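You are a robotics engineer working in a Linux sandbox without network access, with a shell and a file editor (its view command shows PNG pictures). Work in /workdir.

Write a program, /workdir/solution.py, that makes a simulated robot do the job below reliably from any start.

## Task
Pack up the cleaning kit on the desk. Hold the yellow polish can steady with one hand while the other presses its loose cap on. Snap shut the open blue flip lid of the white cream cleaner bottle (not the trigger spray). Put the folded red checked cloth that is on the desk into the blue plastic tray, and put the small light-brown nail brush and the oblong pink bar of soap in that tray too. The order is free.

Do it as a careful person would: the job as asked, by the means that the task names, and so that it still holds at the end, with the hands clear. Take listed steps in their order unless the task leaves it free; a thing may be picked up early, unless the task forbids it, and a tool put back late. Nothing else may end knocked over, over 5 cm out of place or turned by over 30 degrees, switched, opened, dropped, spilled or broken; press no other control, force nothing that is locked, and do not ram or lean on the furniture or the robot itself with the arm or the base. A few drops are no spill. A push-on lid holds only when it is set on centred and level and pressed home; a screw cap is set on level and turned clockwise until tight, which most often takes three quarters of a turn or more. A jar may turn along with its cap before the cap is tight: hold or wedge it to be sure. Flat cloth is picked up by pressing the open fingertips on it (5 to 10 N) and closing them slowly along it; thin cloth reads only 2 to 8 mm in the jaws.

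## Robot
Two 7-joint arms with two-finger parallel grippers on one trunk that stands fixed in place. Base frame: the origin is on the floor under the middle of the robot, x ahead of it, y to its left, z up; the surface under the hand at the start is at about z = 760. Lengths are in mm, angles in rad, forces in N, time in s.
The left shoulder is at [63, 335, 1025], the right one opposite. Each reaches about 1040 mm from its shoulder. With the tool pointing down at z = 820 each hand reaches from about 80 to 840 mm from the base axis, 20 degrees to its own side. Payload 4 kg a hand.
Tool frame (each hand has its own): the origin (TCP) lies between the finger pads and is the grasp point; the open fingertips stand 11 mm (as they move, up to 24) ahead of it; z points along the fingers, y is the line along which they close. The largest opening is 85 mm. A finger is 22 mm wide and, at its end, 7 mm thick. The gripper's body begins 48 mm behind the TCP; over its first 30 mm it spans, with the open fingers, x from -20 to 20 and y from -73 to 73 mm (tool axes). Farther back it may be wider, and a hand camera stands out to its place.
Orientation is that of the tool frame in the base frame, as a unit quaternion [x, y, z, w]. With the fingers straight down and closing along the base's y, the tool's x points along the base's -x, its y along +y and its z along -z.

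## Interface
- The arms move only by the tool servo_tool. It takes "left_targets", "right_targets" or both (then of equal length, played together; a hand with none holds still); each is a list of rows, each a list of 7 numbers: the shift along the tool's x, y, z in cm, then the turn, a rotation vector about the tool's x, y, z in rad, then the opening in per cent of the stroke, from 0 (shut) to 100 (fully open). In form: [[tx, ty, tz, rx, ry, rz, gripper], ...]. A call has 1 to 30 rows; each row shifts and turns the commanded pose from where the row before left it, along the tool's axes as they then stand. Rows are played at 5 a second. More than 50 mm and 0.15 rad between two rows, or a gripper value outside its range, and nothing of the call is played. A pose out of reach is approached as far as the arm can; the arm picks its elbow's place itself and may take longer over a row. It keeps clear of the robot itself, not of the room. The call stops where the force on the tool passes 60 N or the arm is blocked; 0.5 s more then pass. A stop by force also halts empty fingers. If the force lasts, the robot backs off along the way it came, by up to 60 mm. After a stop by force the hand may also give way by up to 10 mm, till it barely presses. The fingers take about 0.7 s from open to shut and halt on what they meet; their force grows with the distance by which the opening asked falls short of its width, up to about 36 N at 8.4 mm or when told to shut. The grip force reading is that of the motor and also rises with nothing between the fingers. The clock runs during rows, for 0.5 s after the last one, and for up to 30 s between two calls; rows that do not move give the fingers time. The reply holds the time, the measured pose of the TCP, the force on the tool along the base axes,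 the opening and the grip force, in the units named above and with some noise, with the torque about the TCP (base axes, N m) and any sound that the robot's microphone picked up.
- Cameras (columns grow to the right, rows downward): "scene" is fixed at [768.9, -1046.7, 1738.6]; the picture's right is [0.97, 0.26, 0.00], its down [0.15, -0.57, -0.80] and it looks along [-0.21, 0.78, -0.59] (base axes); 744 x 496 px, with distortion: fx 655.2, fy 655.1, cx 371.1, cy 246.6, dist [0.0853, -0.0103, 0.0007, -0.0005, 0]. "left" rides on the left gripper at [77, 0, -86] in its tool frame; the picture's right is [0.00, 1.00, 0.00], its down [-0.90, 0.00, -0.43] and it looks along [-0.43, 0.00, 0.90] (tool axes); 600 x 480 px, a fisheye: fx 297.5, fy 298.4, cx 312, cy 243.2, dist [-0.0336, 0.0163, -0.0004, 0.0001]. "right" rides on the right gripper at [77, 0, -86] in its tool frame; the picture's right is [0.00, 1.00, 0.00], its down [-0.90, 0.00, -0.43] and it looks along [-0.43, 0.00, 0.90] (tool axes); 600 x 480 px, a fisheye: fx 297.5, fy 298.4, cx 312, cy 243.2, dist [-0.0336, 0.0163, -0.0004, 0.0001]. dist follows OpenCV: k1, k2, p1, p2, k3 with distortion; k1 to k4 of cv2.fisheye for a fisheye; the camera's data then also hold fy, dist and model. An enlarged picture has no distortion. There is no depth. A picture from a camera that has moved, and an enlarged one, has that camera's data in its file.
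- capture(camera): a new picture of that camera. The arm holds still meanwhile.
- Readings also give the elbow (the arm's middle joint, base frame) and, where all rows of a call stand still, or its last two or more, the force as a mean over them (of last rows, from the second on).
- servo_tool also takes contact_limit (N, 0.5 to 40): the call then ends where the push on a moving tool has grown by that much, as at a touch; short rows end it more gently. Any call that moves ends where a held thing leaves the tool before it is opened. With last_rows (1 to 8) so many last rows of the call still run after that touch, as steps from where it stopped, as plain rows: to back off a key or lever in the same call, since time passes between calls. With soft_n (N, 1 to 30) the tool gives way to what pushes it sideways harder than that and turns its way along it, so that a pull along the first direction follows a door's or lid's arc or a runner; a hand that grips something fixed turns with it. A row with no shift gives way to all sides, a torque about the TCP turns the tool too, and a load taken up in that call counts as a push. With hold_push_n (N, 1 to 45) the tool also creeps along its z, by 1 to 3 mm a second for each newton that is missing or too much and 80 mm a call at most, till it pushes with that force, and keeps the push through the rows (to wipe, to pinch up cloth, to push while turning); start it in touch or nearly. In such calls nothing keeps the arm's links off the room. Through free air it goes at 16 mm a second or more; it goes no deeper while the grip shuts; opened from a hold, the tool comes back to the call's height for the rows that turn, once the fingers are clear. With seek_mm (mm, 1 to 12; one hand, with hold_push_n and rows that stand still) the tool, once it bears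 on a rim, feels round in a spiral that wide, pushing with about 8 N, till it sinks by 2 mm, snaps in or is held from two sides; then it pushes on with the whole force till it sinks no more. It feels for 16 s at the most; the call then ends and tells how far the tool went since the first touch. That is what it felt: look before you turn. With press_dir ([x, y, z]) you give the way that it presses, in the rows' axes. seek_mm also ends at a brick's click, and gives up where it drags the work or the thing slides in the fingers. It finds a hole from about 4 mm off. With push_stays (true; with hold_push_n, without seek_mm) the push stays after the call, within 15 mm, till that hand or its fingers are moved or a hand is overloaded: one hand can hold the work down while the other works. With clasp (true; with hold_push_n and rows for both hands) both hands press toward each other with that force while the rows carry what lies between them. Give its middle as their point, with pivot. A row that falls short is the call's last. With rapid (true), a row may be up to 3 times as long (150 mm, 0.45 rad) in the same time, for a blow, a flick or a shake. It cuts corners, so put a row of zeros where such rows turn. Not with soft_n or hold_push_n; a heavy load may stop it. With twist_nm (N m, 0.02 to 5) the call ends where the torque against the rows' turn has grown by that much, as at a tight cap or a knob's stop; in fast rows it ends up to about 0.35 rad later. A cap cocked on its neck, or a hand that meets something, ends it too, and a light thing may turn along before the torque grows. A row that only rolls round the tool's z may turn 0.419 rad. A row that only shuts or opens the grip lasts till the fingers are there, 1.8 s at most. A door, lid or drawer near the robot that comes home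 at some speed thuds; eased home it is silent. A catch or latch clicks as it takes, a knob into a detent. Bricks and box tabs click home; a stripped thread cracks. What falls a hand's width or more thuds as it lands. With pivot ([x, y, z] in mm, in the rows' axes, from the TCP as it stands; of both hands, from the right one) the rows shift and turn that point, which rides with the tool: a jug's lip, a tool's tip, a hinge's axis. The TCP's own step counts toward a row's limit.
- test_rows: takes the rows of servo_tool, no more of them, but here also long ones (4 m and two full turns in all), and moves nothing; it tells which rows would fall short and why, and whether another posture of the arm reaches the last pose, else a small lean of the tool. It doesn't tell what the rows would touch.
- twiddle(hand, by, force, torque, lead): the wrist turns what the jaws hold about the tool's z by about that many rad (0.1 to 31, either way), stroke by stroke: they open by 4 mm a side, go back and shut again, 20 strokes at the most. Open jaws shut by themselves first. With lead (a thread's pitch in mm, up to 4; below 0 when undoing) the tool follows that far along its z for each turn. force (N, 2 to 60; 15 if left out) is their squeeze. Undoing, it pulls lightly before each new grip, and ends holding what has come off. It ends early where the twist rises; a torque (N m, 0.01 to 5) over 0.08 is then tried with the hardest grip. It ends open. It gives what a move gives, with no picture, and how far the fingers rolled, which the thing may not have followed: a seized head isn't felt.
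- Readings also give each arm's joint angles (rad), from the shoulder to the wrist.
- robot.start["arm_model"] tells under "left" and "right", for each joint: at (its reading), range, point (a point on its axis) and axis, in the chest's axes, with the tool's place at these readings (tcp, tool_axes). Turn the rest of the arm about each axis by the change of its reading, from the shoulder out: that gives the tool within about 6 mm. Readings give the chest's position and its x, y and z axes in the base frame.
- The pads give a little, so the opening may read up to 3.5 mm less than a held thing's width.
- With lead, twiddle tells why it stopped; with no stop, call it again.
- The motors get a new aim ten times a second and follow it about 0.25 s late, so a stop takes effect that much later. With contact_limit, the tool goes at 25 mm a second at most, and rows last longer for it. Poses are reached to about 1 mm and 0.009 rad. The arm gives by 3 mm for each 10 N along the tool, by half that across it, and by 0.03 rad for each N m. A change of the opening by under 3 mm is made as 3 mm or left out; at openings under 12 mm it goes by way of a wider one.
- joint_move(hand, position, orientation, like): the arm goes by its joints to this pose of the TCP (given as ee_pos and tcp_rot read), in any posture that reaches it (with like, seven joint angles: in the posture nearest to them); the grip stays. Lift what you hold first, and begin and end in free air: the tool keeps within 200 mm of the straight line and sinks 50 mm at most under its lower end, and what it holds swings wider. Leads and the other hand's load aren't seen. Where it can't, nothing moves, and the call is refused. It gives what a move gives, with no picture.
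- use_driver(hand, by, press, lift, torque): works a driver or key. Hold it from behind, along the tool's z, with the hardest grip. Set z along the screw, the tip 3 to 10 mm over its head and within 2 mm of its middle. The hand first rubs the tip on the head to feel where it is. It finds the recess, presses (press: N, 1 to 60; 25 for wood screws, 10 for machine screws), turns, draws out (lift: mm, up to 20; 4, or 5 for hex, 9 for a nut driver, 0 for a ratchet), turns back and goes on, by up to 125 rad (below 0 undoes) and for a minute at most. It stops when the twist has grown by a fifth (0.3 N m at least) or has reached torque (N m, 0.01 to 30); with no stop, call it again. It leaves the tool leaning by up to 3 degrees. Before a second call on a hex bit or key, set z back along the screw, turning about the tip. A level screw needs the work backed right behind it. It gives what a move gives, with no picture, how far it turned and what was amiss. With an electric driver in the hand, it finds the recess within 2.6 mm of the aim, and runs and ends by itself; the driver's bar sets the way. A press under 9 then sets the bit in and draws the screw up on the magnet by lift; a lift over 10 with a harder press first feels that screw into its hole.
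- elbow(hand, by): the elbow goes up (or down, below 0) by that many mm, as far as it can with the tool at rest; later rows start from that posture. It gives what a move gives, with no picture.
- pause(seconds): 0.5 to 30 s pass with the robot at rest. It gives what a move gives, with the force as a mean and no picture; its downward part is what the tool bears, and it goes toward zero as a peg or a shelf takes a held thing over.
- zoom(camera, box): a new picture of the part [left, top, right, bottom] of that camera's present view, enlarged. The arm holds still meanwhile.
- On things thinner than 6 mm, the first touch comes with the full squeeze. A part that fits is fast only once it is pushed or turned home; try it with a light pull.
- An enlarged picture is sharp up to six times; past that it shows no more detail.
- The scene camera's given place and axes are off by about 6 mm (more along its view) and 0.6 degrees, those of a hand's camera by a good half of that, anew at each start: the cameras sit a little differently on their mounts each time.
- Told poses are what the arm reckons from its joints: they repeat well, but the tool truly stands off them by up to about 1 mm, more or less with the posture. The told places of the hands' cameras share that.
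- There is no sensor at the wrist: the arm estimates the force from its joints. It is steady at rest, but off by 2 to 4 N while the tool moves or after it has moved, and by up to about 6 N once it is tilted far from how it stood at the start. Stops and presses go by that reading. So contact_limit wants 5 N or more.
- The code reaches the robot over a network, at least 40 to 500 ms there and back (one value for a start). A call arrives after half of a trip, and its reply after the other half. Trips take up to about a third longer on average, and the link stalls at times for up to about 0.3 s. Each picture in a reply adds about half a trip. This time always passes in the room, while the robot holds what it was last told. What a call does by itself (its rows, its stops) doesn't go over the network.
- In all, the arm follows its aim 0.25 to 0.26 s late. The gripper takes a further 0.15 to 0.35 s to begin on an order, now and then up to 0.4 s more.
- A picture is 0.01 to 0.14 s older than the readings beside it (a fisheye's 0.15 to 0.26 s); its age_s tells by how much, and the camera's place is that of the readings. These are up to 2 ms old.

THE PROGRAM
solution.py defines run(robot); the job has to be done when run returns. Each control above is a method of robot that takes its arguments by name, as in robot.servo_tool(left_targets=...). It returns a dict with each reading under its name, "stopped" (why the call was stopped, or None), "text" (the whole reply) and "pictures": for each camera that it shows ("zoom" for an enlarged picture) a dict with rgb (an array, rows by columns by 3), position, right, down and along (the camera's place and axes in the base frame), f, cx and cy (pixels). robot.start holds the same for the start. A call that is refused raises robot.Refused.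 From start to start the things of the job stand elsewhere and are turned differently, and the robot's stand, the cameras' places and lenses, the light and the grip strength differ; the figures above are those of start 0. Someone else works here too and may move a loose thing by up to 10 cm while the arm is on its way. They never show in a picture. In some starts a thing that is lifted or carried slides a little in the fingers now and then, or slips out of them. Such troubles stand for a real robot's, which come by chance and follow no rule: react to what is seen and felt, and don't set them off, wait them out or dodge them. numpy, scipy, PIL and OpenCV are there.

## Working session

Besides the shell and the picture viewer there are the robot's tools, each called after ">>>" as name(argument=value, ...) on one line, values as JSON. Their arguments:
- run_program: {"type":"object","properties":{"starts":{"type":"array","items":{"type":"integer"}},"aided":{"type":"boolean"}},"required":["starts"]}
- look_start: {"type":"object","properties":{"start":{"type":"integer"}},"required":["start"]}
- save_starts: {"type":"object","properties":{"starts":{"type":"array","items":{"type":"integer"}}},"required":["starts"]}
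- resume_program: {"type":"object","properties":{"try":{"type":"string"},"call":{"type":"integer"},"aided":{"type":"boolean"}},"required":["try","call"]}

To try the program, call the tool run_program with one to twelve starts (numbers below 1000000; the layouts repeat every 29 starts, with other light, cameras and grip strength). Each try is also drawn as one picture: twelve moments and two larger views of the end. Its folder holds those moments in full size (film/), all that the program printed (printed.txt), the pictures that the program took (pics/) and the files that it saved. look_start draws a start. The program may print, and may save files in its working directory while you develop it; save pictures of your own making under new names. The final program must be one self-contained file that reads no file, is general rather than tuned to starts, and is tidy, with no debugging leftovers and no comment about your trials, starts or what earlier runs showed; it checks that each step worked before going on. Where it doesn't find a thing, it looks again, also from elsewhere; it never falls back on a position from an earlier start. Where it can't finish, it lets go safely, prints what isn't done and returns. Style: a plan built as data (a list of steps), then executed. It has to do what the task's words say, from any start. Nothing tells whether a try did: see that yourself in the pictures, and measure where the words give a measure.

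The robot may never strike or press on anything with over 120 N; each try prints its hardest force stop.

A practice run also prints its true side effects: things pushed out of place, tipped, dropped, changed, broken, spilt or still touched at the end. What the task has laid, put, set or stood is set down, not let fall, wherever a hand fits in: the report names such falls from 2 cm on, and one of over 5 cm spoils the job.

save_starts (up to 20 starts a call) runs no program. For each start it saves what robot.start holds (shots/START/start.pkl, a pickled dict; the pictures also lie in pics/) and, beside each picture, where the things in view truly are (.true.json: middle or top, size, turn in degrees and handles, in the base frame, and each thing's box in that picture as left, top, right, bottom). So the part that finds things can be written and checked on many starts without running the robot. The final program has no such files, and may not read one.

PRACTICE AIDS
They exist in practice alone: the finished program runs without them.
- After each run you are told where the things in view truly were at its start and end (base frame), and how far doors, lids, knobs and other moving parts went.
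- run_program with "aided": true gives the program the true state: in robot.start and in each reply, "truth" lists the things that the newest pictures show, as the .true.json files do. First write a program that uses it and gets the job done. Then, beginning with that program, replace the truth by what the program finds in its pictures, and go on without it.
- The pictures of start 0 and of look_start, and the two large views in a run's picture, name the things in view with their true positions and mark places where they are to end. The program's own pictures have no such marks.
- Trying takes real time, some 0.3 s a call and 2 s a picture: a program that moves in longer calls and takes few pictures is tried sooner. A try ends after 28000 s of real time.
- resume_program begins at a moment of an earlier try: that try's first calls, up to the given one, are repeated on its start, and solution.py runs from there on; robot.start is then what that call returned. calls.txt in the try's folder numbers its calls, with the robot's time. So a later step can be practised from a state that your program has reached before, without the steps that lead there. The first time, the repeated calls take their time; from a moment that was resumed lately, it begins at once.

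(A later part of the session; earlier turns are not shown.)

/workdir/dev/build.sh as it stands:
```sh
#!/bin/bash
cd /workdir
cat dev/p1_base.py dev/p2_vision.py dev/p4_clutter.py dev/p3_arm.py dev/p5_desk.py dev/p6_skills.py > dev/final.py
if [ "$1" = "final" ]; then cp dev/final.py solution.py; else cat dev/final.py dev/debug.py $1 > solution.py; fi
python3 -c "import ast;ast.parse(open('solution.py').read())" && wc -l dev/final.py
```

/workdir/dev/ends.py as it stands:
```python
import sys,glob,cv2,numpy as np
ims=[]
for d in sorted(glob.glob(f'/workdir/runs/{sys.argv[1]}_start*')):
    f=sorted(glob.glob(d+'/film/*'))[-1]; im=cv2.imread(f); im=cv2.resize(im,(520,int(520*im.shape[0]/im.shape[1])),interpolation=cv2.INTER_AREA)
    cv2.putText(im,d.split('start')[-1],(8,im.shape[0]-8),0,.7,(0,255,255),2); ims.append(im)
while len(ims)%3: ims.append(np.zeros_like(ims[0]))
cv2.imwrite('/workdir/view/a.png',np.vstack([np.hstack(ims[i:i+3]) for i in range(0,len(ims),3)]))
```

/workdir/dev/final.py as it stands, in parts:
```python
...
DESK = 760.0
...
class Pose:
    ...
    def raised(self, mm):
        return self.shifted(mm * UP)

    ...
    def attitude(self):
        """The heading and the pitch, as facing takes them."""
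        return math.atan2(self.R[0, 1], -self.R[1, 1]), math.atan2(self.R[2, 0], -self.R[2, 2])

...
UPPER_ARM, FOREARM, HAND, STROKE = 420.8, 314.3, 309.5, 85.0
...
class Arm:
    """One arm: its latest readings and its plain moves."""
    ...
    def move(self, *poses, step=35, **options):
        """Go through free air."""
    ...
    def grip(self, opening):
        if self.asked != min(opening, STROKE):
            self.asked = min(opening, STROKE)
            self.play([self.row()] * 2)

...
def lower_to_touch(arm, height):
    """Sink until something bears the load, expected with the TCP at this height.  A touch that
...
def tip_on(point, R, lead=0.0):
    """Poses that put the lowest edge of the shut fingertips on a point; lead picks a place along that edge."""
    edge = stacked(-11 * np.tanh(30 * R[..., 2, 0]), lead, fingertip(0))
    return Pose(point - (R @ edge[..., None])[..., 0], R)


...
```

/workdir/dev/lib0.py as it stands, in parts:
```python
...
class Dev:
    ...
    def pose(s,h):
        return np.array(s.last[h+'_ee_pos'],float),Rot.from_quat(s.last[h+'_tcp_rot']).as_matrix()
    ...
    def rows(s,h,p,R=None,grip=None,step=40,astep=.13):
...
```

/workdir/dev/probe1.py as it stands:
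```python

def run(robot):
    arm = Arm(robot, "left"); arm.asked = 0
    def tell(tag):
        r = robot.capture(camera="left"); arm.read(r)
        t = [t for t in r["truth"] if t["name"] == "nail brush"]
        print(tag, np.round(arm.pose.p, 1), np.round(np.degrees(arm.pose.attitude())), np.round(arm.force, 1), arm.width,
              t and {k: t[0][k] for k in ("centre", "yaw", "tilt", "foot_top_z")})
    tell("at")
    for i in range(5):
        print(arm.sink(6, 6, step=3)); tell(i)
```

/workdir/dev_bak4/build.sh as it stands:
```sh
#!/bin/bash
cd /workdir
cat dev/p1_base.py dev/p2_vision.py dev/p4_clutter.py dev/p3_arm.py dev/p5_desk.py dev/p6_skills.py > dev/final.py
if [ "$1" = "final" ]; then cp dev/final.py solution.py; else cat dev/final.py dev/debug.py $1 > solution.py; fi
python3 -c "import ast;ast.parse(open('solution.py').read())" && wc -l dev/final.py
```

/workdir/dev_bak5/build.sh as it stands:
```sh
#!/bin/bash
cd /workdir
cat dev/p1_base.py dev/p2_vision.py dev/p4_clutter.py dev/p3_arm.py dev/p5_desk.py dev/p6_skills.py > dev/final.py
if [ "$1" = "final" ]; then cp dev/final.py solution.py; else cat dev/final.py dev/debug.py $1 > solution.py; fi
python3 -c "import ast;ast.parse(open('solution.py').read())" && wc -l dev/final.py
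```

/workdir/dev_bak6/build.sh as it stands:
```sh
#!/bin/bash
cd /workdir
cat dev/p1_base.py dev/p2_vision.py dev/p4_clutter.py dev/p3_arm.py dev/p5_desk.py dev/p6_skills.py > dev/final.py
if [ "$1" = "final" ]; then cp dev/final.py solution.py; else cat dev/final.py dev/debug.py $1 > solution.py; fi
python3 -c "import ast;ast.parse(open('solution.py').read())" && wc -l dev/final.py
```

>>> resume_program(try="031_start618", call=93, aided=true)

```text
start 618: the program crashed; ended at 207 s after 1 calls; force stops 0; side effects: seam brush is still touched; picture: runs/033_start618/film.png
truly, at the start (base frame, mm): furniture polish can middle [862.0, -50.0, 857.0], turned 83.0 degrees; cream cleaner flip lid middle [620.0, -330.0, 987.0], turned to 80.0 degrees (shut 0.0, open 150.0); checked cloth middle [518.0, 177.0, 765.0], its own corners [[615.0, 81.0, 761.0], [603.0, 81.0, 768.0], [618.0, 123.0, 766.0], [614.0, 98.0, 764.0]], 25% lying open; blue plastic tray middle [454.0, -78.0, 790.0], turned -90.0 degrees; nail brush middle [853.0, 234.0, 777.0], turned 49.0 degrees; bar of soap middle [692.0, 195.0, 775.0], turned -84.0 degrees
truly, at the end (base frame, mm): furniture polish can middle [862.0, -50.0, 857.0], turned 83.0 degrees; cream cleaner flip lid middle [620.0, -350.0, 970.0], turned to -0.0 degrees (shut 0.0, open 150.0); checked cloth middle [396.0, -71.0, 781.0], its own corners [[406.0, -173.0, 774.0], [366.0, -116.0, 765.0], [328.0, -131.0, 773.0], [333.0, -111.0, 765.0]], 17% lying open; blue plastic tray middle [454.0, -78.0, 790.0], turned -90.0 degrees; nail brush middle [537.0, -144.0, 806.0], turned -31.0 degrees; bar of soap middle [533.0, -54.0, 779.0], turned -16.0 degrees; cream cleaner middle [620.0,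 -350.0, 863.0], turned 0.0 degrees; lid middle [800.0, -190.0, 786.0], turned 0.0 degrees
truly, parts that move: cream cleaner flip lid turns from 0 (shut) to 150 (open) degrees: 80 at the start, -0 to 80 on the way, -0 at the end; spray bottle trigger turns from 0 (shut) to 20 (open) degrees: -0 at the start, -0 to -0 on the way, -0 at the end; middle desk drawer slides from 0 (shut) to 380 (open) mm: 0 at the start, 0 to 0 on the way, 0 at the end
Traceback (most recent call last):
  File "solution.py", line 1790, in run
    tell("at")
    ~~~~^^^^^^
  File "solution.py", line 1786, in tell
    r = robot.capture(camera="left"); arm.read(r)
                                      ~~~~~~~~^^^
  File "solution.py", line 782, in read
    position, turn, self.width, force, elbow, joints = (
    ^^^^^^^^^^^^^^^^^^^^^^^^^^^^^^^^^^^^^^^^^^^^^^^^
  File "solution.py", line 783, in <genexpr>
    reply[f"{self.side}_{name}"] for name in ("ee_pos", "tcp_rot", "width", "force", "elbow", "joint angles"))
    ~~~~~^^^^^^^^^^^^^^^^^^^^^^^
KeyError: 'left_ee_pos'
```

```bash
cd /workdir && sed -i 's/r = robot.capture(camera="left"); arm.read(r)/r = robot.capture(camera="left")/' dev/probe1.py && cat dev/final.py dev/probe1.py > solution.py; python3 - <<'E'
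import cv2,numpy as np
p='/workdir/runs/031_start618/pics/'
ims=[cv2.resize(cv2.imread(p+n+'.png'),(500,400)) for n in ('082_left','088_left','099_left')]
cv2.imwrite('/workdir/view/a.png',np.hstack(ims))
E
```

```text
(no output)
```

>>> resume_program(try="031_start618", call=93, aided=true)

```text
start 618: the program ran to its end; ended at 214 s after 11 calls; force stops 0; side effects: seam brush is still touched; picture: runs/034_start618/film.png
truly, at the start (base frame, mm): furniture polish can middle [862.0, -50.0, 857.0], turned 83.0 degrees; cream cleaner flip lid middle [620.0, -330.0, 987.0], turned to 80.0 degrees (shut 0.0, open 150.0); checked cloth middle [518.0, 177.0, 765.0], its own corners [[615.0, 81.0, 761.0], [603.0, 81.0, 768.0], [618.0, 123.0, 766.0], [614.0, 98.0, 764.0]], 25% lying open; blue plastic tray middle [454.0, -78.0, 790.0], turned -90.0 degrees; nail brush middle [853.0, 234.0, 777.0], turned 49.0 degrees; bar of soap middle [692.0, 195.0, 775.0], turned -84.0 degrees
truly, at the end (base frame, mm): furniture polish can middle [862.0, -50.0, 857.0], turned 83.0 degrees; cream cleaner flip lid middle [620.0, -350.0, 970.0], turned to -0.0 degrees (shut 0.0, open 150.0); checked cloth middle [396.0, -71.0, 781.0], its own corners [[406.0, -173.0, 774.0], [366.0, -116.0, 765.0], [328.0, -131.0, 773.0], [333.0, -111.0, 765.0]], 17% lying open; blue plastic tray middle [454.0, -78.0, 790.0], turned -90.0 degrees; nail brush middle [524.0, -134.0, 786.0], turned -31.0 degrees; bar of soap middle [533.0, -54.0, 779.0], turned -16.0 degrees; cream cleaner middle [620.0, -350.0, 863.0], turned 0.0 degrees; lid middle [800.0, -190.0, 786.0], turned 0.0 degrees
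truly, parts that move: cream cleaner flip lid turns from 0 (shut) to 150 (open) degrees: 80 at the start, -0 to 80 on the way, -0 at the end
at [ 532.7 -140.7  851. ] [-30.  35.] [-2.2  2.9  0.2] 35.9 {'centre': [537.0, -144.0, 806.0], 'yaw': -31.0, 'tilt': 46, 'foot_top_z': [760.0, 853.0]}
False
0 [ 533.9 -141.3  850. ] [-30.  35.] [-1.5  2.3  4.6] 35.9 {'centre': [538.0, -144.0, 806.0], 'yaw': -31.0, 'tilt': 45, 'foot_top_z': [760.0, 852.0]}
False
1 [ 534.3 -142.2  846.2] [-30.  36.] [-1.6  0.5  5.8] 35.9 {'centre': [535.0, -144.0, 804.0], 'yaw': -30.0, 'tilt': 40, 'foot_top_z': [760.0, 847.0]}
False
2 [ 536.  -142.9  845. ] [-30.  36.] [-0.3  2.7  9.6] 35.9 {'centre': [536.0, -145.0, 803.0], 'yaw': -29.0, 'tilt': 38, 'foot_top_z': [760.0, 846.0]}
False
3 [ 537.7 -145.   843.4] [-30.  36.] [ 2.1  2.  14.5] 35.9 {'centre': [537.0, -146.0, 802.0], 'yaw': -30.0, 'tilt': 35, 'foot_top_z': [760.0, 844.0]}
False
4 [ 531.9 -138.9  822.6] [-30.  35.] [-1.1  2.3 -0.9] 35.9 {'centre': [524.0, -134.0, 786.0], 'yaw': -31.0, 'tilt': 7, 'foot_top_z': [765.0, 808.0]}
```

View /workdir/view/a.png

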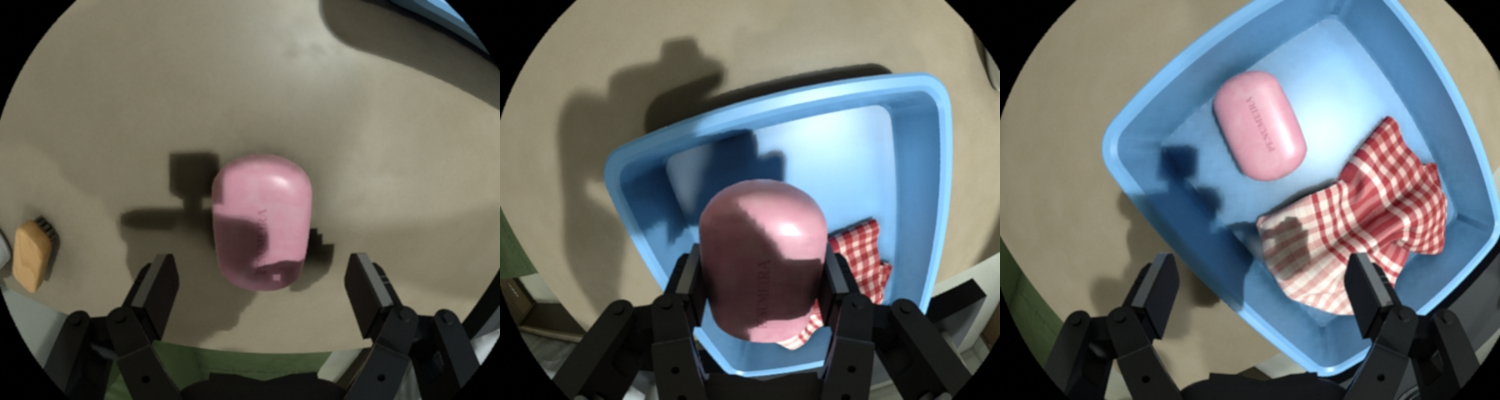

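```bash
cd /workdir && dev/build.sh final && cmp solution.py final_v2.py && echo same
```

```text
1781 dev/final.py
same
```

>>> run_program(starts=[619,620,621,622,623,624,625,626,627])

```text
start 619: the program ran to its end; ended at 329 s after 142 calls; force stops 0; side effects: none; picture: runs/035_start619/film.png
truly, at the start (base frame, mm): furniture polish can middle [905.0, -141.0, 857.0], turned 130.0 degrees; cream cleaner flip lid middle [620.0, -330.0, 987.0], turned to 80.0 degrees (shut 0.0, open 150.0); checked cloth middle [518.0, 177.0, 765.0], its own corners [[615.0, 81.0, 761.0], [603.0, 81.0, 768.0], [618.0, 123.0, 766.0], [614.0, 98.0, 764.0]], 25% lying open; blue plastic tray middle [414.0, -204.0, 790.0], turned -178.0 degrees; nail brush middle [873.0, 264.0, 777.0], turned -96.0 degrees; bar of soap middle [720.0, 276.0, 775.0], turned -55.0 degrees; cream cleaner middle [620.0, -350.0, 863.0], turned 0.0 degrees
truly, at the end (base frame, mm): furniture polish can middle [906.0, -140.0, 857.0], turned 130.0 degrees; cream cleaner flip lid middle [620.0, -350.0, 970.0], turned to -0.0 degrees (shut 0.0, open 150.0); checked cloth middle [412.0, -149.0, 781.0], its own corners [[509.0, -123.0, 768.0], [463.0, -195.0, 769.0], [508.0, -188.0, 778.0], [505.0, -207.0, 766.0]], 18% lying open; blue plastic tray middle [414.0, -204.0, 790.0], turned -178.0 degrees; nail brush middle [471.0, -271.0, 781.0], turned -27.0 degrees; bar of soap middle [367.0, -262.0, 779.0], turned -28.0 degrees; cream cleaner middle [620.0, -350.0, 863.0], turned 0.0 degrees
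truly, parts that move: cream cleaner flip lid turns from 0 (shut) to 150 (open) degrees: 80 at the start, 0 to 80 on the way, -0 at the end; spray bottle trigger turns from 0 (shut) to 20 (open) degrees: -0 at the start, -0 to -0 on the way, -0 at the end
All done.

start 620: the program ran to its end; ended at 306 s after 139 calls; force stops 0; side effects: none; picture: runs/035_start620/film.png
truly, at the start (base frame, mm): furniture polish can middle [748.0, 25.0, 857.0], turned -160.0 degrees; cream cleaner flip lid middle [570.0, -280.0, 987.0], turned to 80.0 degrees (shut 0.0, open 150.0); checked cloth middle [468.0, 227.0, 765.0], its own corners [[565.0, 131.0, 761.0], [553.0, 131.0, 768.0], [568.0, 173.0, 766.0], [564.0, 148.0, 764.0]], 25% lying open; blue plastic tray middle [480.0, -96.0, 790.0], turned 72.0 degrees; nail brush middle [640.0, 302.0, 777.0], turned -178.0 degrees; bar of soap middle [825.0, 146.0, 775.0], turned 98.0 degrees; cream cleaner middle [570.0, -300.0, 863.0], turned 0.0 degrees
truly, at the end (base frame, mm): furniture polish can middle [748.0, 24.0, 857.0], turned -161.0 degrees; cream cleaner flip lid middle [570.0, -300.0, 970.0], turned to -0.0 degrees (shut 0.0, open 150.0); checked cloth middle [430.0, -76.0, 779.0], its own corners [[374.0, -130.0, 765.0], [375.0, -123.0, 765.0], [339.0, -121.0, 774.0], [338.0, -118.0, 769.0]], 18% lying open; blue plastic tray middle [480.0, -96.0, 790.0], turned 72.0 degrees; nail brush middle [517.0, -157.0, 781.0], turned 56.0 degrees; bar of soap middle [573.0, -75.0, 779.0], turned -140.0 degrees; cream cleaner middle [570.0, -300.0, 863.0], turned 0.0 degrees; spray bottle trigger middle [894.0, 294.0, 985.0], turned to -0.0 degrees (shut 0.0, open 20.0); tumbler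 middle [770.0, -630.0, 806.0], turned 0.0 degrees
truly, parts that move: cream cleaner flip lid turns from 0 (shut) to 150 (open) degrees: 80 at the start, -0 to 80 on the way, -0 at the end; spray bottle trigger turns from 0 (shut) to 20 (open) degrees: -0 at the start, -0 to -0 on the way, -0 at the end
All done.

start 621: the program ran to its end; ended at 341 s after 132 calls; force stops 0; side effects: none; picture: runs/035_start621/film.png
truly, at the start (base frame, mm): furniture polish can middle [710.0, 241.0, 857.0], turned 176.0 degrees; cream cleaner flip lid middle [570.0, -230.0, 987.0], turned to 80.0 degrees (shut 0.0, open 150.0); checked cloth middle [468.0, 277.0, 765.0], its own corners [[565.0, 181.0, 761.0], [553.0, 181.0, 768.0], [568.0, 223.0, 766.0], [564.0, 198.0, 764.0]], 25% lying open; blue plastic tray middle [431.0, -13.0, 790.0], turned -63.0 degrees; nail brush middle [804.0, 339.0, 777.0], turned -65.0 degrees; bar of soap middle [736.0, 140.0, 775.0], turned -6.0 degrees; cream cleaner middle [570.0, -250.0, 863.0], turned 0.0 degrees
truly, at the end (base frame, mm): furniture polish can middle [710.0, 241.0, 857.0], turned 176.0 degrees; cream cleaner flip lid middle [570.0, -250.0, 970.0], turned to -0.0 degrees (shut 0.0, open 150.0); checked cloth middle [468.0, 12.0, 780.0], its own corners [[475.0, -37.0, 765.0], [478.0, -48.0, 767.0], [468.0, -82.0, 765.0], [445.0, -63.0, 765.0]], 16% lying open; blue plastic tray middle [431.0, -13.0, 790.0], turned -63.0 degrees; nail brush middle [328.0, -6.0, 781.0], turned 161.0 degrees; bar of soap middle [373.0, -62.0, 779.0], turned 14.0 degrees; lid middle [710.0, 241.0, 950.0], turned 60.0 degrees; cream cleaner middle [570.0, -250.0, 863.0], turned 0.0 degrees; spray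 bottle trigger middle [894.0, 344.0, 985.0], turned to -0.0 degrees (shut 0.0, open 20.0); tumbler middle [770.0, -580.0, 806.0], turned 0.0 degrees; coaster middle [610.0, -690.0, 763.0], turned 0.0 degrees
truly, parts that move: cream cleaner flip lid turns from 0 (shut) to 150 (open) degrees: 80 at the start, -0 to 80 on the way, -0 at the end; spray bottle trigger turns from 0 (shut) to 20 (open) degrees: -0 at the start, -0 to -0 on the way, -0 at the end; left desk drawer slides from 0 (shut) to 380 (open) mm: 0 at the start, 0 to 0 on the way, 0 at the end
All done.

start 622: the program ran to its end; ended at 523 s after 223 calls; force stops 0; side effects: none; picture: runs/035_start622/film.png
truly, at the start (base frame, mm): furniture polish can middle [737.0, 276.0, 857.0], turned -100.0 degrees; cream cleaner flip lid middle [620.0, -230.0, 987.0], turned to 80.0 degrees (shut 0.0, open 150.0); checked cloth middle [518.0, 277.0, 765.0], its own corners [[615.0, 181.0, 761.0], [603.0, 181.0, 768.0], [618.0, 223.0, 766.0], [614.0, 198.0, 764.0]], 25% lying open; blue plastic tray middle [417.0, 7.0, 790.0], turned -2.0 degrees; nail brush middle [849.0, -9.0, 777.0], turned -166.0 degrees; bar of soap middle [891.0, 214.0, 775.0], turned 22.0 degrees; cream cleaner middle [620.0, -250.0, 863.0], turned 0.0 degrees
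truly, at the end (base frame, mm): furniture polish can middle [737.0, 277.0, 857.0], turned -98.0 degrees; cream cleaner flip lid middle [620.0, -250.0, 970.0], turned to -0.0 degrees (shut 0.0, open 150.0); checked cloth middle [417.0, 63.0, 781.0], its own corners [[514.0, 69.0, 769.0], [459.0, 22.0, 768.0], [503.0, 17.0, 785.0], [500.0, -2.0, 775.0]], 16% lying open; blue plastic tray middle [417.0, 7.0, 790.0], turned -2.0 degrees; nail brush middle [456.0, -71.0, 781.0], turned 42.0 degrees; bar of soap middle [376.0, -71.0, 779.0], turned -122.0 degrees; lid middle [737.0, 277.0, 950.0], turned -78.0 degrees; cream cleaner middle [620.0, -250.0, 863.0], turned 0.0 degrees; coaster middle [660.0, -690.0, 763.0], turned 0.0 degrees; spray bottle trigger middle [944.0, 344.0, 985.0], turned to -0.0 degrees (shut 0.0, open 20.0)
truly, parts that move: cream cleaner flip lid turns from 0 (shut) to 150 (open) degrees: 80 at the start, -0 to 80 on the way, -0 at the end; spray bottle trigger turns from 0 (shut) to 20 (open) degrees: -0 at the start, -0 to -0 on the way, -0 at the end
the brush is not quite where it was
the left hand was stopped: stopped in row 12 (left hand): the held thing left the tool; the commanded pose is now the measured one
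All done.

start 623: the program ran to its end; ended at 335 s after 142 calls; force stops 0; side effects: none; picture: runs/035_start623/film.png
truly, at the start (base frame, mm): furniture polish can middle [885.0, -116.0, 857.0], turned -36.0 degrees; cream cleaner flip lid middle [620.0, -280.0, 987.0], turned to 80.0 degrees (shut 0.0, open 150.0); checked cloth middle [518.0, 227.0, 765.0], its own corners [[615.0, 131.0, 761.0], [603.0, 131.0, 768.0], [618.0, 173.0, 766.0], [614.0, 148.0, 764.0]], 25% lying open; blue plastic tray middle [422.0, -68.0, 790.0], turned -2.0 degrees; nail brush middle [621.0, 58.0, 777.0], turned 56.0 degrees; bar of soap middle [820.0, 337.0, 775.0], turned 115.0 degrees; cream cleaner middle [620.0, -300.0, 863.0], turned 0.0 degrees
truly, at the end (base frame, mm): furniture polish can middle [886.0, -114.0, 857.0], turned -37.0 degrees; cream cleaner flip lid middle [620.0, -300.0, 970.0], turned to -0.0 degrees (shut 0.0, open 150.0); checked cloth middle [417.0, -19.0, 781.0], its own corners [[485.0, -50.0, 765.0], [480.0, -45.0, 767.0], [485.0, -84.0, 769.0], [490.0, -82.0, 765.0]], 17% lying open; blue plastic tray middle [422.0, -68.0, 790.0], turned -2.0 degrees; nail brush middle [369.0, -142.0, 781.0], turned -48.0 degrees; bar of soap middle [446.0, -148.0, 779.0], turned 102.0 degrees; cream cleaner middle [620.0, -300.0, 863.0], turned 0.0 degrees
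truly, parts that move: cream cleaner flip lid turns from 0 (shut) to 150 (open) degrees: 80 at the start, 0 to 80 on the way, -0 at the end; spray bottle trigger turns from 0 (shut) to 20 (open) degrees: -0 at the start, -0 to -0 on the way, -0 at the end; left desk drawer slides from 0 (shut) to 380 (open) mm: 0 at the start, 0 to 0 on the way, 0 at the end
All done.

start 624: the program ran to its end; ended at 344 s after 132 calls; force stops 0; side effects: none; picture: runs/035_start624/film.png
truly, at the start (base frame, mm): furniture polish can middle [893.0, -129.0, 857.0], turned -15.0 degrees; cream cleaner flip lid middle [620.0, -280.0, 987.0], turned to 80.0 degrees (shut 0.0, open 150.0); checked cloth middle [518.0, 227.0, 765.0], its own corners [[615.0, 131.0, 761.0], [603.0, 131.0, 768.0], [618.0, 173.0, 766.0], [614.0, 148.0, 764.0]], 25% lying open; blue plastic tray middle [531.0, -75.0, 790.0], turned 179.0 degrees; nail brush middle [760.0, 112.0, 777.0], turned -72.0 degrees; bar of soap middle [774.0, 274.0, 775.0], turned 57.0 degrees; cream cleaner middle [620.0, -300.0, 863.0], turned 0.0 degrees
truly, at the end (base frame, mm): furniture polish can middle [894.0, -131.0, 857.0], turned -15.0 degrees; cream cleaner flip lid middle [620.0, -300.0, 970.0], turned to -0.0 degrees (shut 0.0, open 150.0); checked cloth middle [530.0, -27.0, 780.0], its own corners [[599.0, -55.0, 765.0], [596.0, -54.0, 767.0], [601.0, -92.0, 772.0], [604.0, -92.0, 766.0]], 17% lying open; blue plastic tray middle [531.0, -75.0, 790.0], turned 179.0 degrees; nail brush middle [477.0, -127.0, 781.0], turned -1.0 degrees; bar of soap middle [580.0, -151.0, 779.0], turned -45.0 degrees; cream cleaner middle [620.0, -300.0, 863.0], turned 0.0 degrees
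truly, parts that move: cream cleaner flip lid turns from 0 (shut) to 150 (open) degrees: 80 at the start, 0 to 80 on the way, -0 at the end; spray bottle trigger turns from 0 (shut) to 20 (open) degrees: -0 at the start, -0 to -0 on the way, -0 at the end
All done.

start 625: the program ran to its end; ended at 476 s after 208 calls; force stops 0; side effects: none; picture: runs/035_start625/film.png
truly, at the start (base frame, mm): furniture polish can middle [847.0, -73.0, 857.0], turned -43.0 degrees; cream cleaner flip lid middle [570.0, -280.0, 987.0], turned to 80.0 degrees (shut 0.0, open 150.0); checked cloth middle [468.0, 227.0, 765.0], its own corners [[565.0, 131.0, 761.0], [553.0, 131.0, 768.0], [568.0, 173.0, 766.0], [564.0, 148.0, 764.0]], 25% lying open; blue plastic tray middle [503.0, -94.0, 790.0], turned -79.0 degrees; nail brush middle [661.0, 162.0, 777.0], turned -171.0 degrees; bar of soap middle [687.0, 292.0, 775.0], turned 58.0 degrees; cream cleaner middle [570.0, -300.0, 863.0], turned 0.0 degrees
truly, at the end (base frame, mm): furniture polish can middle [847.0, -74.0, 857.0], turned -45.0 degrees; cream cleaner flip lid middle [570.0, -300.0, 970.0], turned to -0.0 degrees (shut 0.0, open 150.0); checked cloth middle [452.0, -105.0, 780.0], its own corners [[443.0, -183.0, 765.0], [442.0, -173.0, 765.0], [408.0, -196.0, 780.0], [393.0, -200.0, 775.0]], 18% lying open; blue plastic tray middle [503.0, -94.0, 790.0], turned -79.0 degrees; nail brush middle [541.0, -139.0, 782.0], turned 131.0 degrees; bar of soap middle [576.0, -57.0, 779.0], turned 10.0 degrees; cream cleaner middle [570.0, -300.0, 863.0], turned 0.0 degrees; spray bottle trigger middle [894.0, 294.0, 985.0], turned to -0.0 degrees (shut 0.0, open 20.0); tumbler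 middle [770.0, -630.0, 806.0], turned 0.0 degrees
truly, parts that move: cream cleaner flip lid turns from 0 (shut) to 150 (open) degrees: 80 at the start, -0 to 80 on the way, -0 at the end; spray bottle trigger turns from 0 (shut) to 20 (open) degrees: -0 at the start, -0 to -0 on the way, -0 at the end
the cap did not snap on
All done.

start 626: the program ran to its end; ended at 329 s after 131 calls; force stops 0; side effects: none; picture: runs/035_start626/film.png
truly, at the start (base frame, mm): furniture polish can middle [809.0, 121.0, 857.0], turned -70.0 degrees; cream cleaner flip lid middle [570.0, -280.0, 987.0], turned to 80.0 degrees (shut 0.0, open 150.0); checked cloth middle [468.0, 227.0, 765.0], its own corners [[565.0, 131.0, 761.0], [553.0, 131.0, 768.0], [568.0, 173.0, 766.0], [564.0, 148.0, 764.0]], 25% lying open; blue plastic tray middle [444.0, -91.0, 790.0], turned -74.0 degrees; nail brush middle [653.0, 210.0, 777.0], turned -124.0 degrees; bar of soap middle [813.0, 298.0, 775.0], turned 0.0 degrees; cream cleaner middle [570.0, -300.0, 863.0], turned 0.0 degrees
truly, at the end (base frame, mm): furniture polish can middle [809.0, 121.0, 857.0], turned -70.0 degrees; cream cleaner flip lid middle [570.0, -300.0, 970.0], turned to -0.0 degrees (shut 0.0, open 150.0); checked cloth middle [489.0, -76.0, 781.0], its own corners [[528.0, -172.0, 773.0], [477.0, -139.0, 766.0], [452.0, -163.0, 780.0], [444.0, -159.0, 769.0]], 17% lying open; blue plastic tray middle [444.0, -91.0, 790.0], turned -74.0 degrees; nail brush middle [366.0, -59.0, 781.0], turned 105.0 degrees; bar of soap middle [377.0, -148.0, 779.0], turned -134.0 degrees; cream cleaner middle [570.0, -300.0, 863.0], turned 0.0 degrees; spray bottle trigger middle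 [894.0, 294.0, 985.0], turned to -0.0 degrees (shut 0.0, open 20.0); tumbler middle [770.0, -630.0, 806.0], turned 0.0 degrees
truly, parts that move: cream cleaner flip lid turns from 0 (shut) to 150 (open) degrees: 80 at the start, -0 to 80 on the way, -0 at the end; spray bottle trigger turns from 0 (shut) to 20 (open) degrees: -0 at the start, -0 to -0 on the way, -0 at the end; left desk drawer slides from 0 (shut) to 380 (open) mm: 0 at the start, 0 to 0 on the way, 0 at the end
All done.

start 627: the program ran to its end; ended at 287 s after 131 calls; force stops 0; side effects: none; picture: runs/035_start627/film.png
truly, at the start (base frame, mm): furniture polish can middle [770.0, -62.0, 857.0], turned -66.0 degrees; cream cleaner flip lid middle [620.0, -330.0, 987.0], turned to 80.0 degrees (shut 0.0, open 150.0); checked cloth middle [518.0, 177.0, 765.0], its own corners [[615.0, 81.0, 761.0], [603.0, 81.0, 768.0], [618.0, 123.0, 766.0], [614.0, 98.0, 764.0]], 25% lying open; blue plastic tray middle [525.0, -128.0, 790.0], turned 67.0 degrees; nail brush middle [890.0, 84.0, 777.0], turned -7.0 degrees; bar of soap middle [661.0, 151.0, 775.0], turned 101.0 degrees; cream cleaner middle [620.0, -350.0, 863.0], turned 0.0 degrees
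truly, at the end (base frame, mm): furniture polish can middle [770.0, -62.0, 857.0], turned -66.0 degrees; cream cleaner flip lid middle [620.0, -350.0, 970.0], turned to -0.0 degrees (shut 0.0, open 150.0); checked cloth middle [480.0, -105.0, 780.0], its own corners [[436.0, -194.0, 774.0], [416.0, -129.0, 765.0], [388.0, -140.0, 784.0], [386.0, -132.0, 767.0]], 18% lying open; blue plastic tray middle [525.0, -128.0, 790.0], turned 67.0 degrees; nail brush middle [563.0, -198.0, 781.0], turned -113.0 degrees; bar of soap middle [607.0, -111.0, 779.0], turned 81.0 degrees; cream cleaner middle [620.0, -350.0, 863.0], turned 0.0 degrees
truly, parts that move: cream cleaner flip lid turns from 0 (shut) to 150 (open) degrees: 80 at the start, -0 to 80 on the way, -0 at the end; spray bottle trigger turns from 0 (shut) to 20 (open) degrees: -0 at the start, -0 to -0 on the way, -0 at the end
All done.
```

```bash
cd /workdir && python3 dev/ends.py 035 && cp view/a.png view/b.png; sed -n '100,142p' runs/035_start625/calls.txt | awk '{printf "%s:%s:%s ",$1,$2,substr($4,1,3)}'; echo; ls runs/035_start625/pics/*.png | sed 's/.*\///;s/.png//' | tr '\n' ' '
```

```text
100:214.7:ser 101:222.3:joi 102:227.0:ser 103:227.1:cap 104:230.3:ser 105:230.4:cap 106:233.7:ser 107:235.8:ser 108:240.0:ser 109:240.1:cap 110:243.5:ser 111:243.6:cap 112:246.6:ser 113:248.9:ser 114:250.1:ser 115:254.9:ser 116:256.9:ser 117:257.0:cap 118:260.9:ser 119:262.8:ser 120:264.7:ser 121:267.2:ser 122:268.9:ser 123:270.2:ser 124:272.1:ser 125:273.1:ser 126:275.5:ser 127:276.9:ser 128:277.9:ser 129:280.1:ser 130:285.1:ser 131:286.7:ser 132:288.7:ser 133:293.6:ser 134:297.9:ser 135:299.3:ser 136:300.9:ser 137:302.3:ser 138:303.8:ser 139:306.2:ser 140:310.3:ser 141:317.9:joi 142:322.6:ser 
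000_left 000_right 000_scene 005_right 006_left 008_left 011_right 015_right 018_right 020_right 022_right 037_right 039_right 041_right 045_left 048_left 058_left 059_right 067_left 069_left 071_left 074_left 076_left 082_left 083_right 092_left 094_left 096_left 100_left 102_left 108_left 109_right 119_left 121_left 123_left 129_left 131_left 136_right 138_right 145_left 177_right 180_left 183_left 185_right 188_right 190_right 192_right 203_left 205_left 212_right 214_right 220_left 222_left 
```

View /workdir/view/b.png

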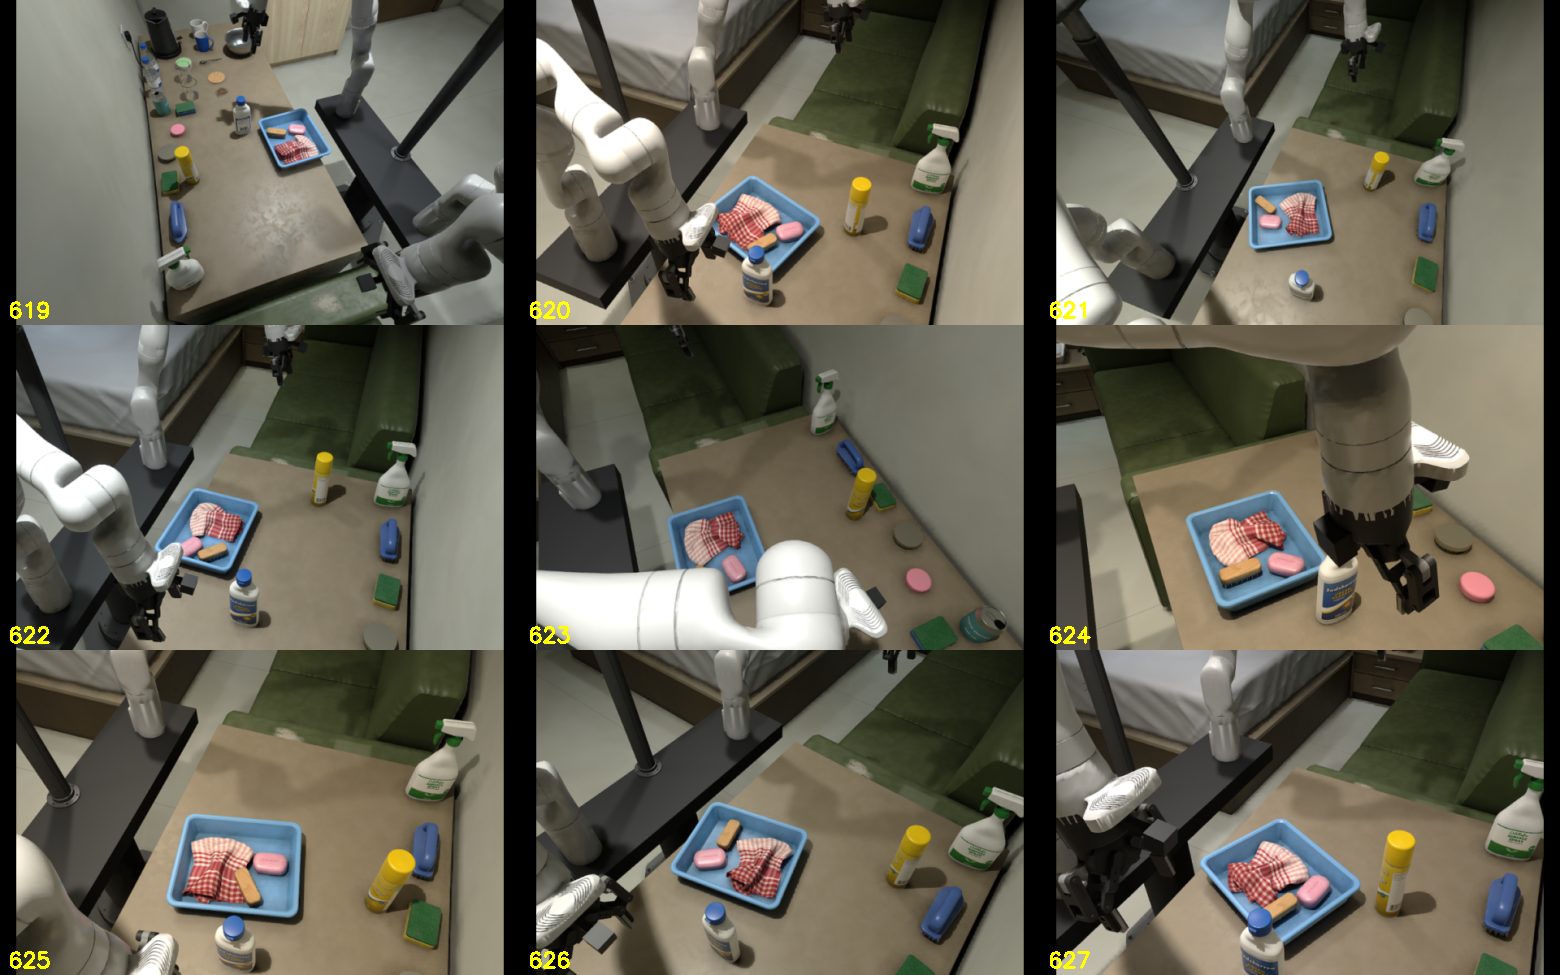

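```bash
cd /workdir && python3 - <<'E'
import cv2,numpy as np
f=cv2.imread('/workdir/runs/035_start624/film.png'); print(f.shape); h=f.shape[0]
a=f[int(h*.58):]; a=cv2.resize(a,(1300,int(a.shape[0]*1300/a.shape[1])),interpolation=cv2.INTER_AREA)
p='/workdir/runs/035_start625/pics/'
b=np.hstack([cv2.resize(cv2.imread(p+n+'.png'),(433,346)) for n in ('145_left','220_left','222_left')]); b=cv2.copyMakeBorder(b,0,0,0,1,0)
cv2.imwrite('/workdir/view/a.png',np.vstack([a,b]))
E
cat > dev/probe2.py <<'E'

def run(robot):
    r = robot.start
    print({k: r[k] for k in r if k.startswith("right_") and k[6:] in ("ee_pos", "force", "width", "joint angles")}, r.get("stopped"), r.get("heard"), np.degrees(Arm(robot, "right").pose.attitude()))
    for t in robot.capture(camera="left")["truth"]:
        if t["name"] in ("lid", "furniture polish can"): print({k: t.get(k) for k in ("name", "centre", "tilt", "foot_top_z")})
E
cat dev/final.py dev/probe2.py > solution.py
```

```text
(1000, 1280, 3)
```

View /workdir/view/a.png

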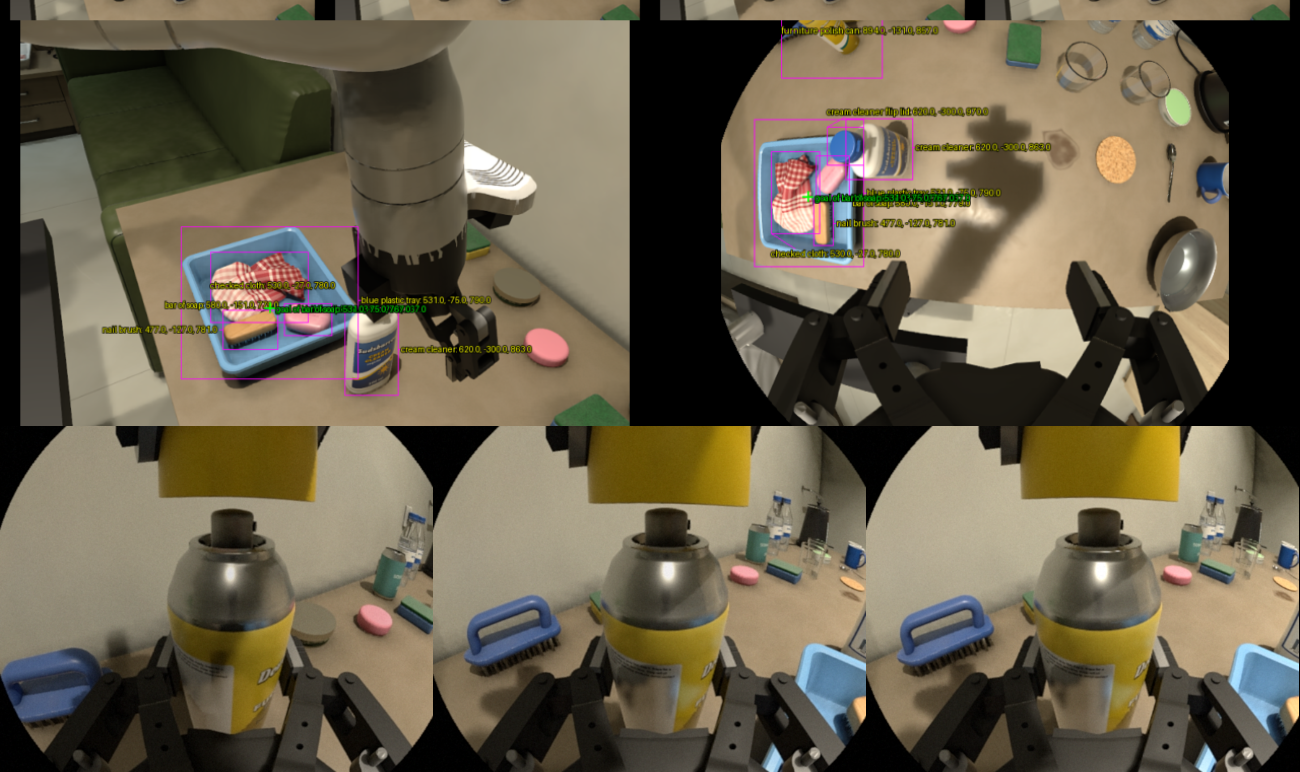

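>>> resume_program(try="035_start625", call=126, aided=true)

```text
start 625: the program ran to its end; ended at 276 s after 1 calls; force stops 0; side effects: polish is still touched; polish/cap is still touched; picture: runs/036_start625/film.png
truly, at the start (base frame, mm): furniture polish can middle [847.0, -73.0, 857.0], turned -43.0 degrees; cream cleaner flip lid middle [570.0, -280.0, 987.0], turned to 80.0 degrees (shut 0.0, open 150.0); checked cloth middle [468.0, 227.0, 765.0], its own corners [[565.0, 131.0, 761.0], [553.0, 131.0, 768.0], [568.0, 173.0, 766.0], [564.0, 148.0, 764.0]], 25% lying open; blue plastic tray middle [503.0, -94.0, 790.0], turned -79.0 degrees; nail brush middle [661.0, 162.0, 777.0], turned -171.0 degrees; bar of soap middle [687.0, 292.0, 775.0], turned 58.0 degrees; cream cleaner middle [570.0, -300.0, 863.0], turned 0.0 degrees
truly, at the end (base frame, mm): furniture polish can middle [846.0, -73.0, 858.0], turned -44.0 degrees; cream cleaner flip lid middle [570.0, -300.0, 970.0], turned to -0.0 degrees (shut 0.0, open 150.0); checked cloth middle [452.0, -105.0, 780.0], its own corners [[443.0, -183.0, 765.0], [442.0, -173.0, 765.0], [408.0, -196.0, 780.0], [393.0, -200.0, 775.0]], 18% lying open; blue plastic tray middle [503.0, -94.0, 790.0], turned -79.0 degrees; nail brush middle [541.0, -139.0, 782.0], turned 131.0 degrees; bar of soap middle [576.0, -57.0, 779.0], turned 10.0 degrees; lid middle [847.0, -73.0, 951.0], turned -46.0 degrees; sponge middle [950.0, -100.0, 776.0]; scrubbing brush middle [940.0, 97.0, 802.0], turned 88.0 degrees; wax tin's lid middle [940.0, -260.0, 782.0], turned -90.0 degrees; leather wax tin middle [940.0, -260.0, 772.0], turned -90.0 degrees; foam wax applicator middle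 [880.0, -390.0, 773.0]; cream cleaner middle [570.0, -300.0, 863.0], turned 0.0 degrees; spray bottle trigger middle [894.0, 294.0, 985.0], turned to -0.0 degrees (shut 0.0, open 20.0); spray bottle middle [930.0, 300.0, 895.0], turned 10.0 degrees
truly, parts that move: cream cleaner flip lid turns from 0 (shut) to 150 (open) degrees: 80 at the start, -0 to 80 on the way, -0 at the end; spray bottle trigger turns from 0 (shut) to 20 (open) degrees: -0 at the start, -0 to -0 on the way, -0 at the end; middle desk drawer slides from 0 (shut) to 380 (open) mm: 0 at the start, 0 to 0 on the way, 0 at the end
{'right_ee_pos': [844.1, -73.5, 1001.8], 'right_force': [0.0, -0.7, 6.0], 'right_width': 0.0, 'right_joint angles': [0.408, 1.014, 0.099, 0.499, 0.113, 1.112, -0.403]} None None [ 0.04618284 31.68639899]
{'name': 'furniture polish can', 'centre': [846.0, -73.0, 858.0], 'tilt': 0, 'foot_top_z': [760.0, 955.0]}
{'name': 'lid', 'centre': [847.0, -73.0, 951.0], 'tilt': 0, 'foot_top_z': [925.0, 977.0]}
```

```bash
cd /workdir && cat > dev/probe3.py <<'E'

def run(robot):
    arm = Arm(robot, "right"); arm.asked = STROKE
    real = robot.servo_tool
    class R:
        def servo_tool(s, **k):
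            r = real(**k); rows = np.array(k["right_targets"])
            print("  ", len(rows), "asked", np.round(arm.pose.R @ rows[:, :3].sum(0) * 10, 1), "->", r["right_ee_pos"], r["right_force"], np.round(r["right_joint angles"], 2), r["stopped"], r["clock"])
            print("      ", [l for l in r["text"].split("\n") if not l.startswith(("left", "right", "chest", "clock"))][:3])
            return r
    arm.robot = R()
    seated = arm.pose; print(seated.p, arm.force)
    arm.move(seated.raised(55), step=12); arm.grip(0)
    top = tip_on(np.array([846., -73, DESK + 216]), seated.R); print("top", top.p)
    arm.move(top.raised(15), step=10)
    print(lower_to_touch(arm, top.p[2]))
E
cat dev/final.py dev/probe3.py > solution.py
```

```text
(no output)
```

>>> resume_program(try="035_start625", call=121)

```text
start 625: the program ran to its end; ended at 276 s after 5 calls; force stops 0; side effects: polish is still touched; polish/cap is still touched; picture: runs/037_start625/film.png
truly, at the start (base frame, mm): furniture polish can middle [847.0, -73.0, 857.0], turned -43.0 degrees; cream cleaner flip lid middle [570.0, -280.0, 987.0], turned to 80.0 degrees (shut 0.0, open 150.0); checked cloth middle [468.0, 227.0, 765.0], its own corners [[565.0, 131.0, 761.0], [553.0, 131.0, 768.0], [568.0, 173.0, 766.0], [564.0, 148.0, 764.0]], 25% lying open; blue plastic tray middle [503.0, -94.0, 790.0], turned -79.0 degrees; nail brush middle [661.0, 162.0, 777.0], turned -171.0 degrees; bar of soap middle [687.0, 292.0, 775.0], turned 58.0 degrees; cream cleaner middle [570.0, -300.0, 863.0], turned 0.0 degrees
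truly, at the end (base frame, mm): furniture polish can middle [846.0, -73.0, 858.0], turned -44.0 degrees; cream cleaner flip lid middle [570.0, -300.0, 970.0], turned to -0.0 degrees (shut 0.0, open 150.0); checked cloth middle [452.0, -105.0, 780.0], its own corners [[443.0, -183.0, 765.0], [442.0, -173.0, 765.0], [408.0, -196.0, 780.0], [393.0, -200.0, 775.0]], 18% lying open; blue plastic tray middle [503.0, -94.0, 790.0], turned -79.0 degrees; nail brush middle [541.0, -139.0, 782.0], turned 131.0 degrees; bar of soap middle [576.0, -57.0, 779.0], turned 10.0 degrees; lid middle [847.0, -73.0, 951.0], turned -46.0 degrees; sponge middle [950.0, -100.0, 776.0]; scrubbing brush middle [940.0, 97.0, 802.0], turned 88.0 degrees; wax tin's lid middle [940.0, -260.0, 782.0], turned -90.0 degrees; leather wax tin middle [940.0, -260.0, 772.0], turned -90.0 degrees; foam wax applicator middle [880.0, -390.0, 773.0]; cream cleaner middle [570.0, -300.0, 863.0], turned 0.0 degrees; spray bottle trigger middle [894.0, 294.0, 985.0], turned to -0.0 degrees (shut 0.0, open 20.0); spray bottle middle [930.0, 300.0, 895.0], turned 10.0 degrees
truly, parts that move: cream cleaner flip lid turns from 0 (shut) to 150 (open) degrees: 80 at the start, -0 to 80 on the way, -0 at the end; spray bottle trigger turns from 0 (shut) to 20 (open) degrees: -0 at the start, -0 to -0 on the way, -0 at the end; middle desk drawer slides from 0 (shut) to 380 (open) mm: 0 at the start, 0 to 0 on the way, 0 at the end
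[846.9 -73.1 958.3] [-1.4  0.1  0.2]
   5 asked [-0.  0. 55.] -> [847.6, -74.5, 993.1] [-0.4, 0.6, -0.9] [ 0.4   1.04  0.1   0.45  0.12  1.14 -0.4 ] None 269.6
       []
   3 asked [-0.6  1.4 20.2] -> [846.8, -72.3, 1013.6] [-0.5, -1.7, -0.4] [ 0.41  1.04  0.1   0.41  0.11  1.18 -0.39] None 270.8
       []
   2 asked [0. 0. 0.] -> [846.9, -72.3, 1013.4] [-1.1, -1.1, -1.0] [ 0.41  1.04  0.1   0.41  0.11  1.18 -0.39] None 272.6
       []
top [ 842.70359532  -73.10435332 1002.19394637]
   1 asked [-4.2 -0.8  3.8] -> [842.4, -73.1, 1017.1] [-0.2, 0.6, -1.0] [ 0.41  1.02  0.1   0.45  0.12  1.16 -0.4 ] None 273.4
       []
   9 asked [  0.   -0.  -24.9] -> [842.4, -73.6, 1002.4] [-1.2, -0.2, 0.9] [ 0.41  1.    0.1   0.53  0.12  1.09 -0.41] stopped in row 9 (right hand): the force on the tool changed by as much as was asked; the commanded pose now lies on the row's line, as far along as the tool got 275.9
       ["stopped in row 9 (right hand): the force on the tool changed by as much as was asked; the commanded pose now lies on the row's line, as far along as the tool got"]
True
```

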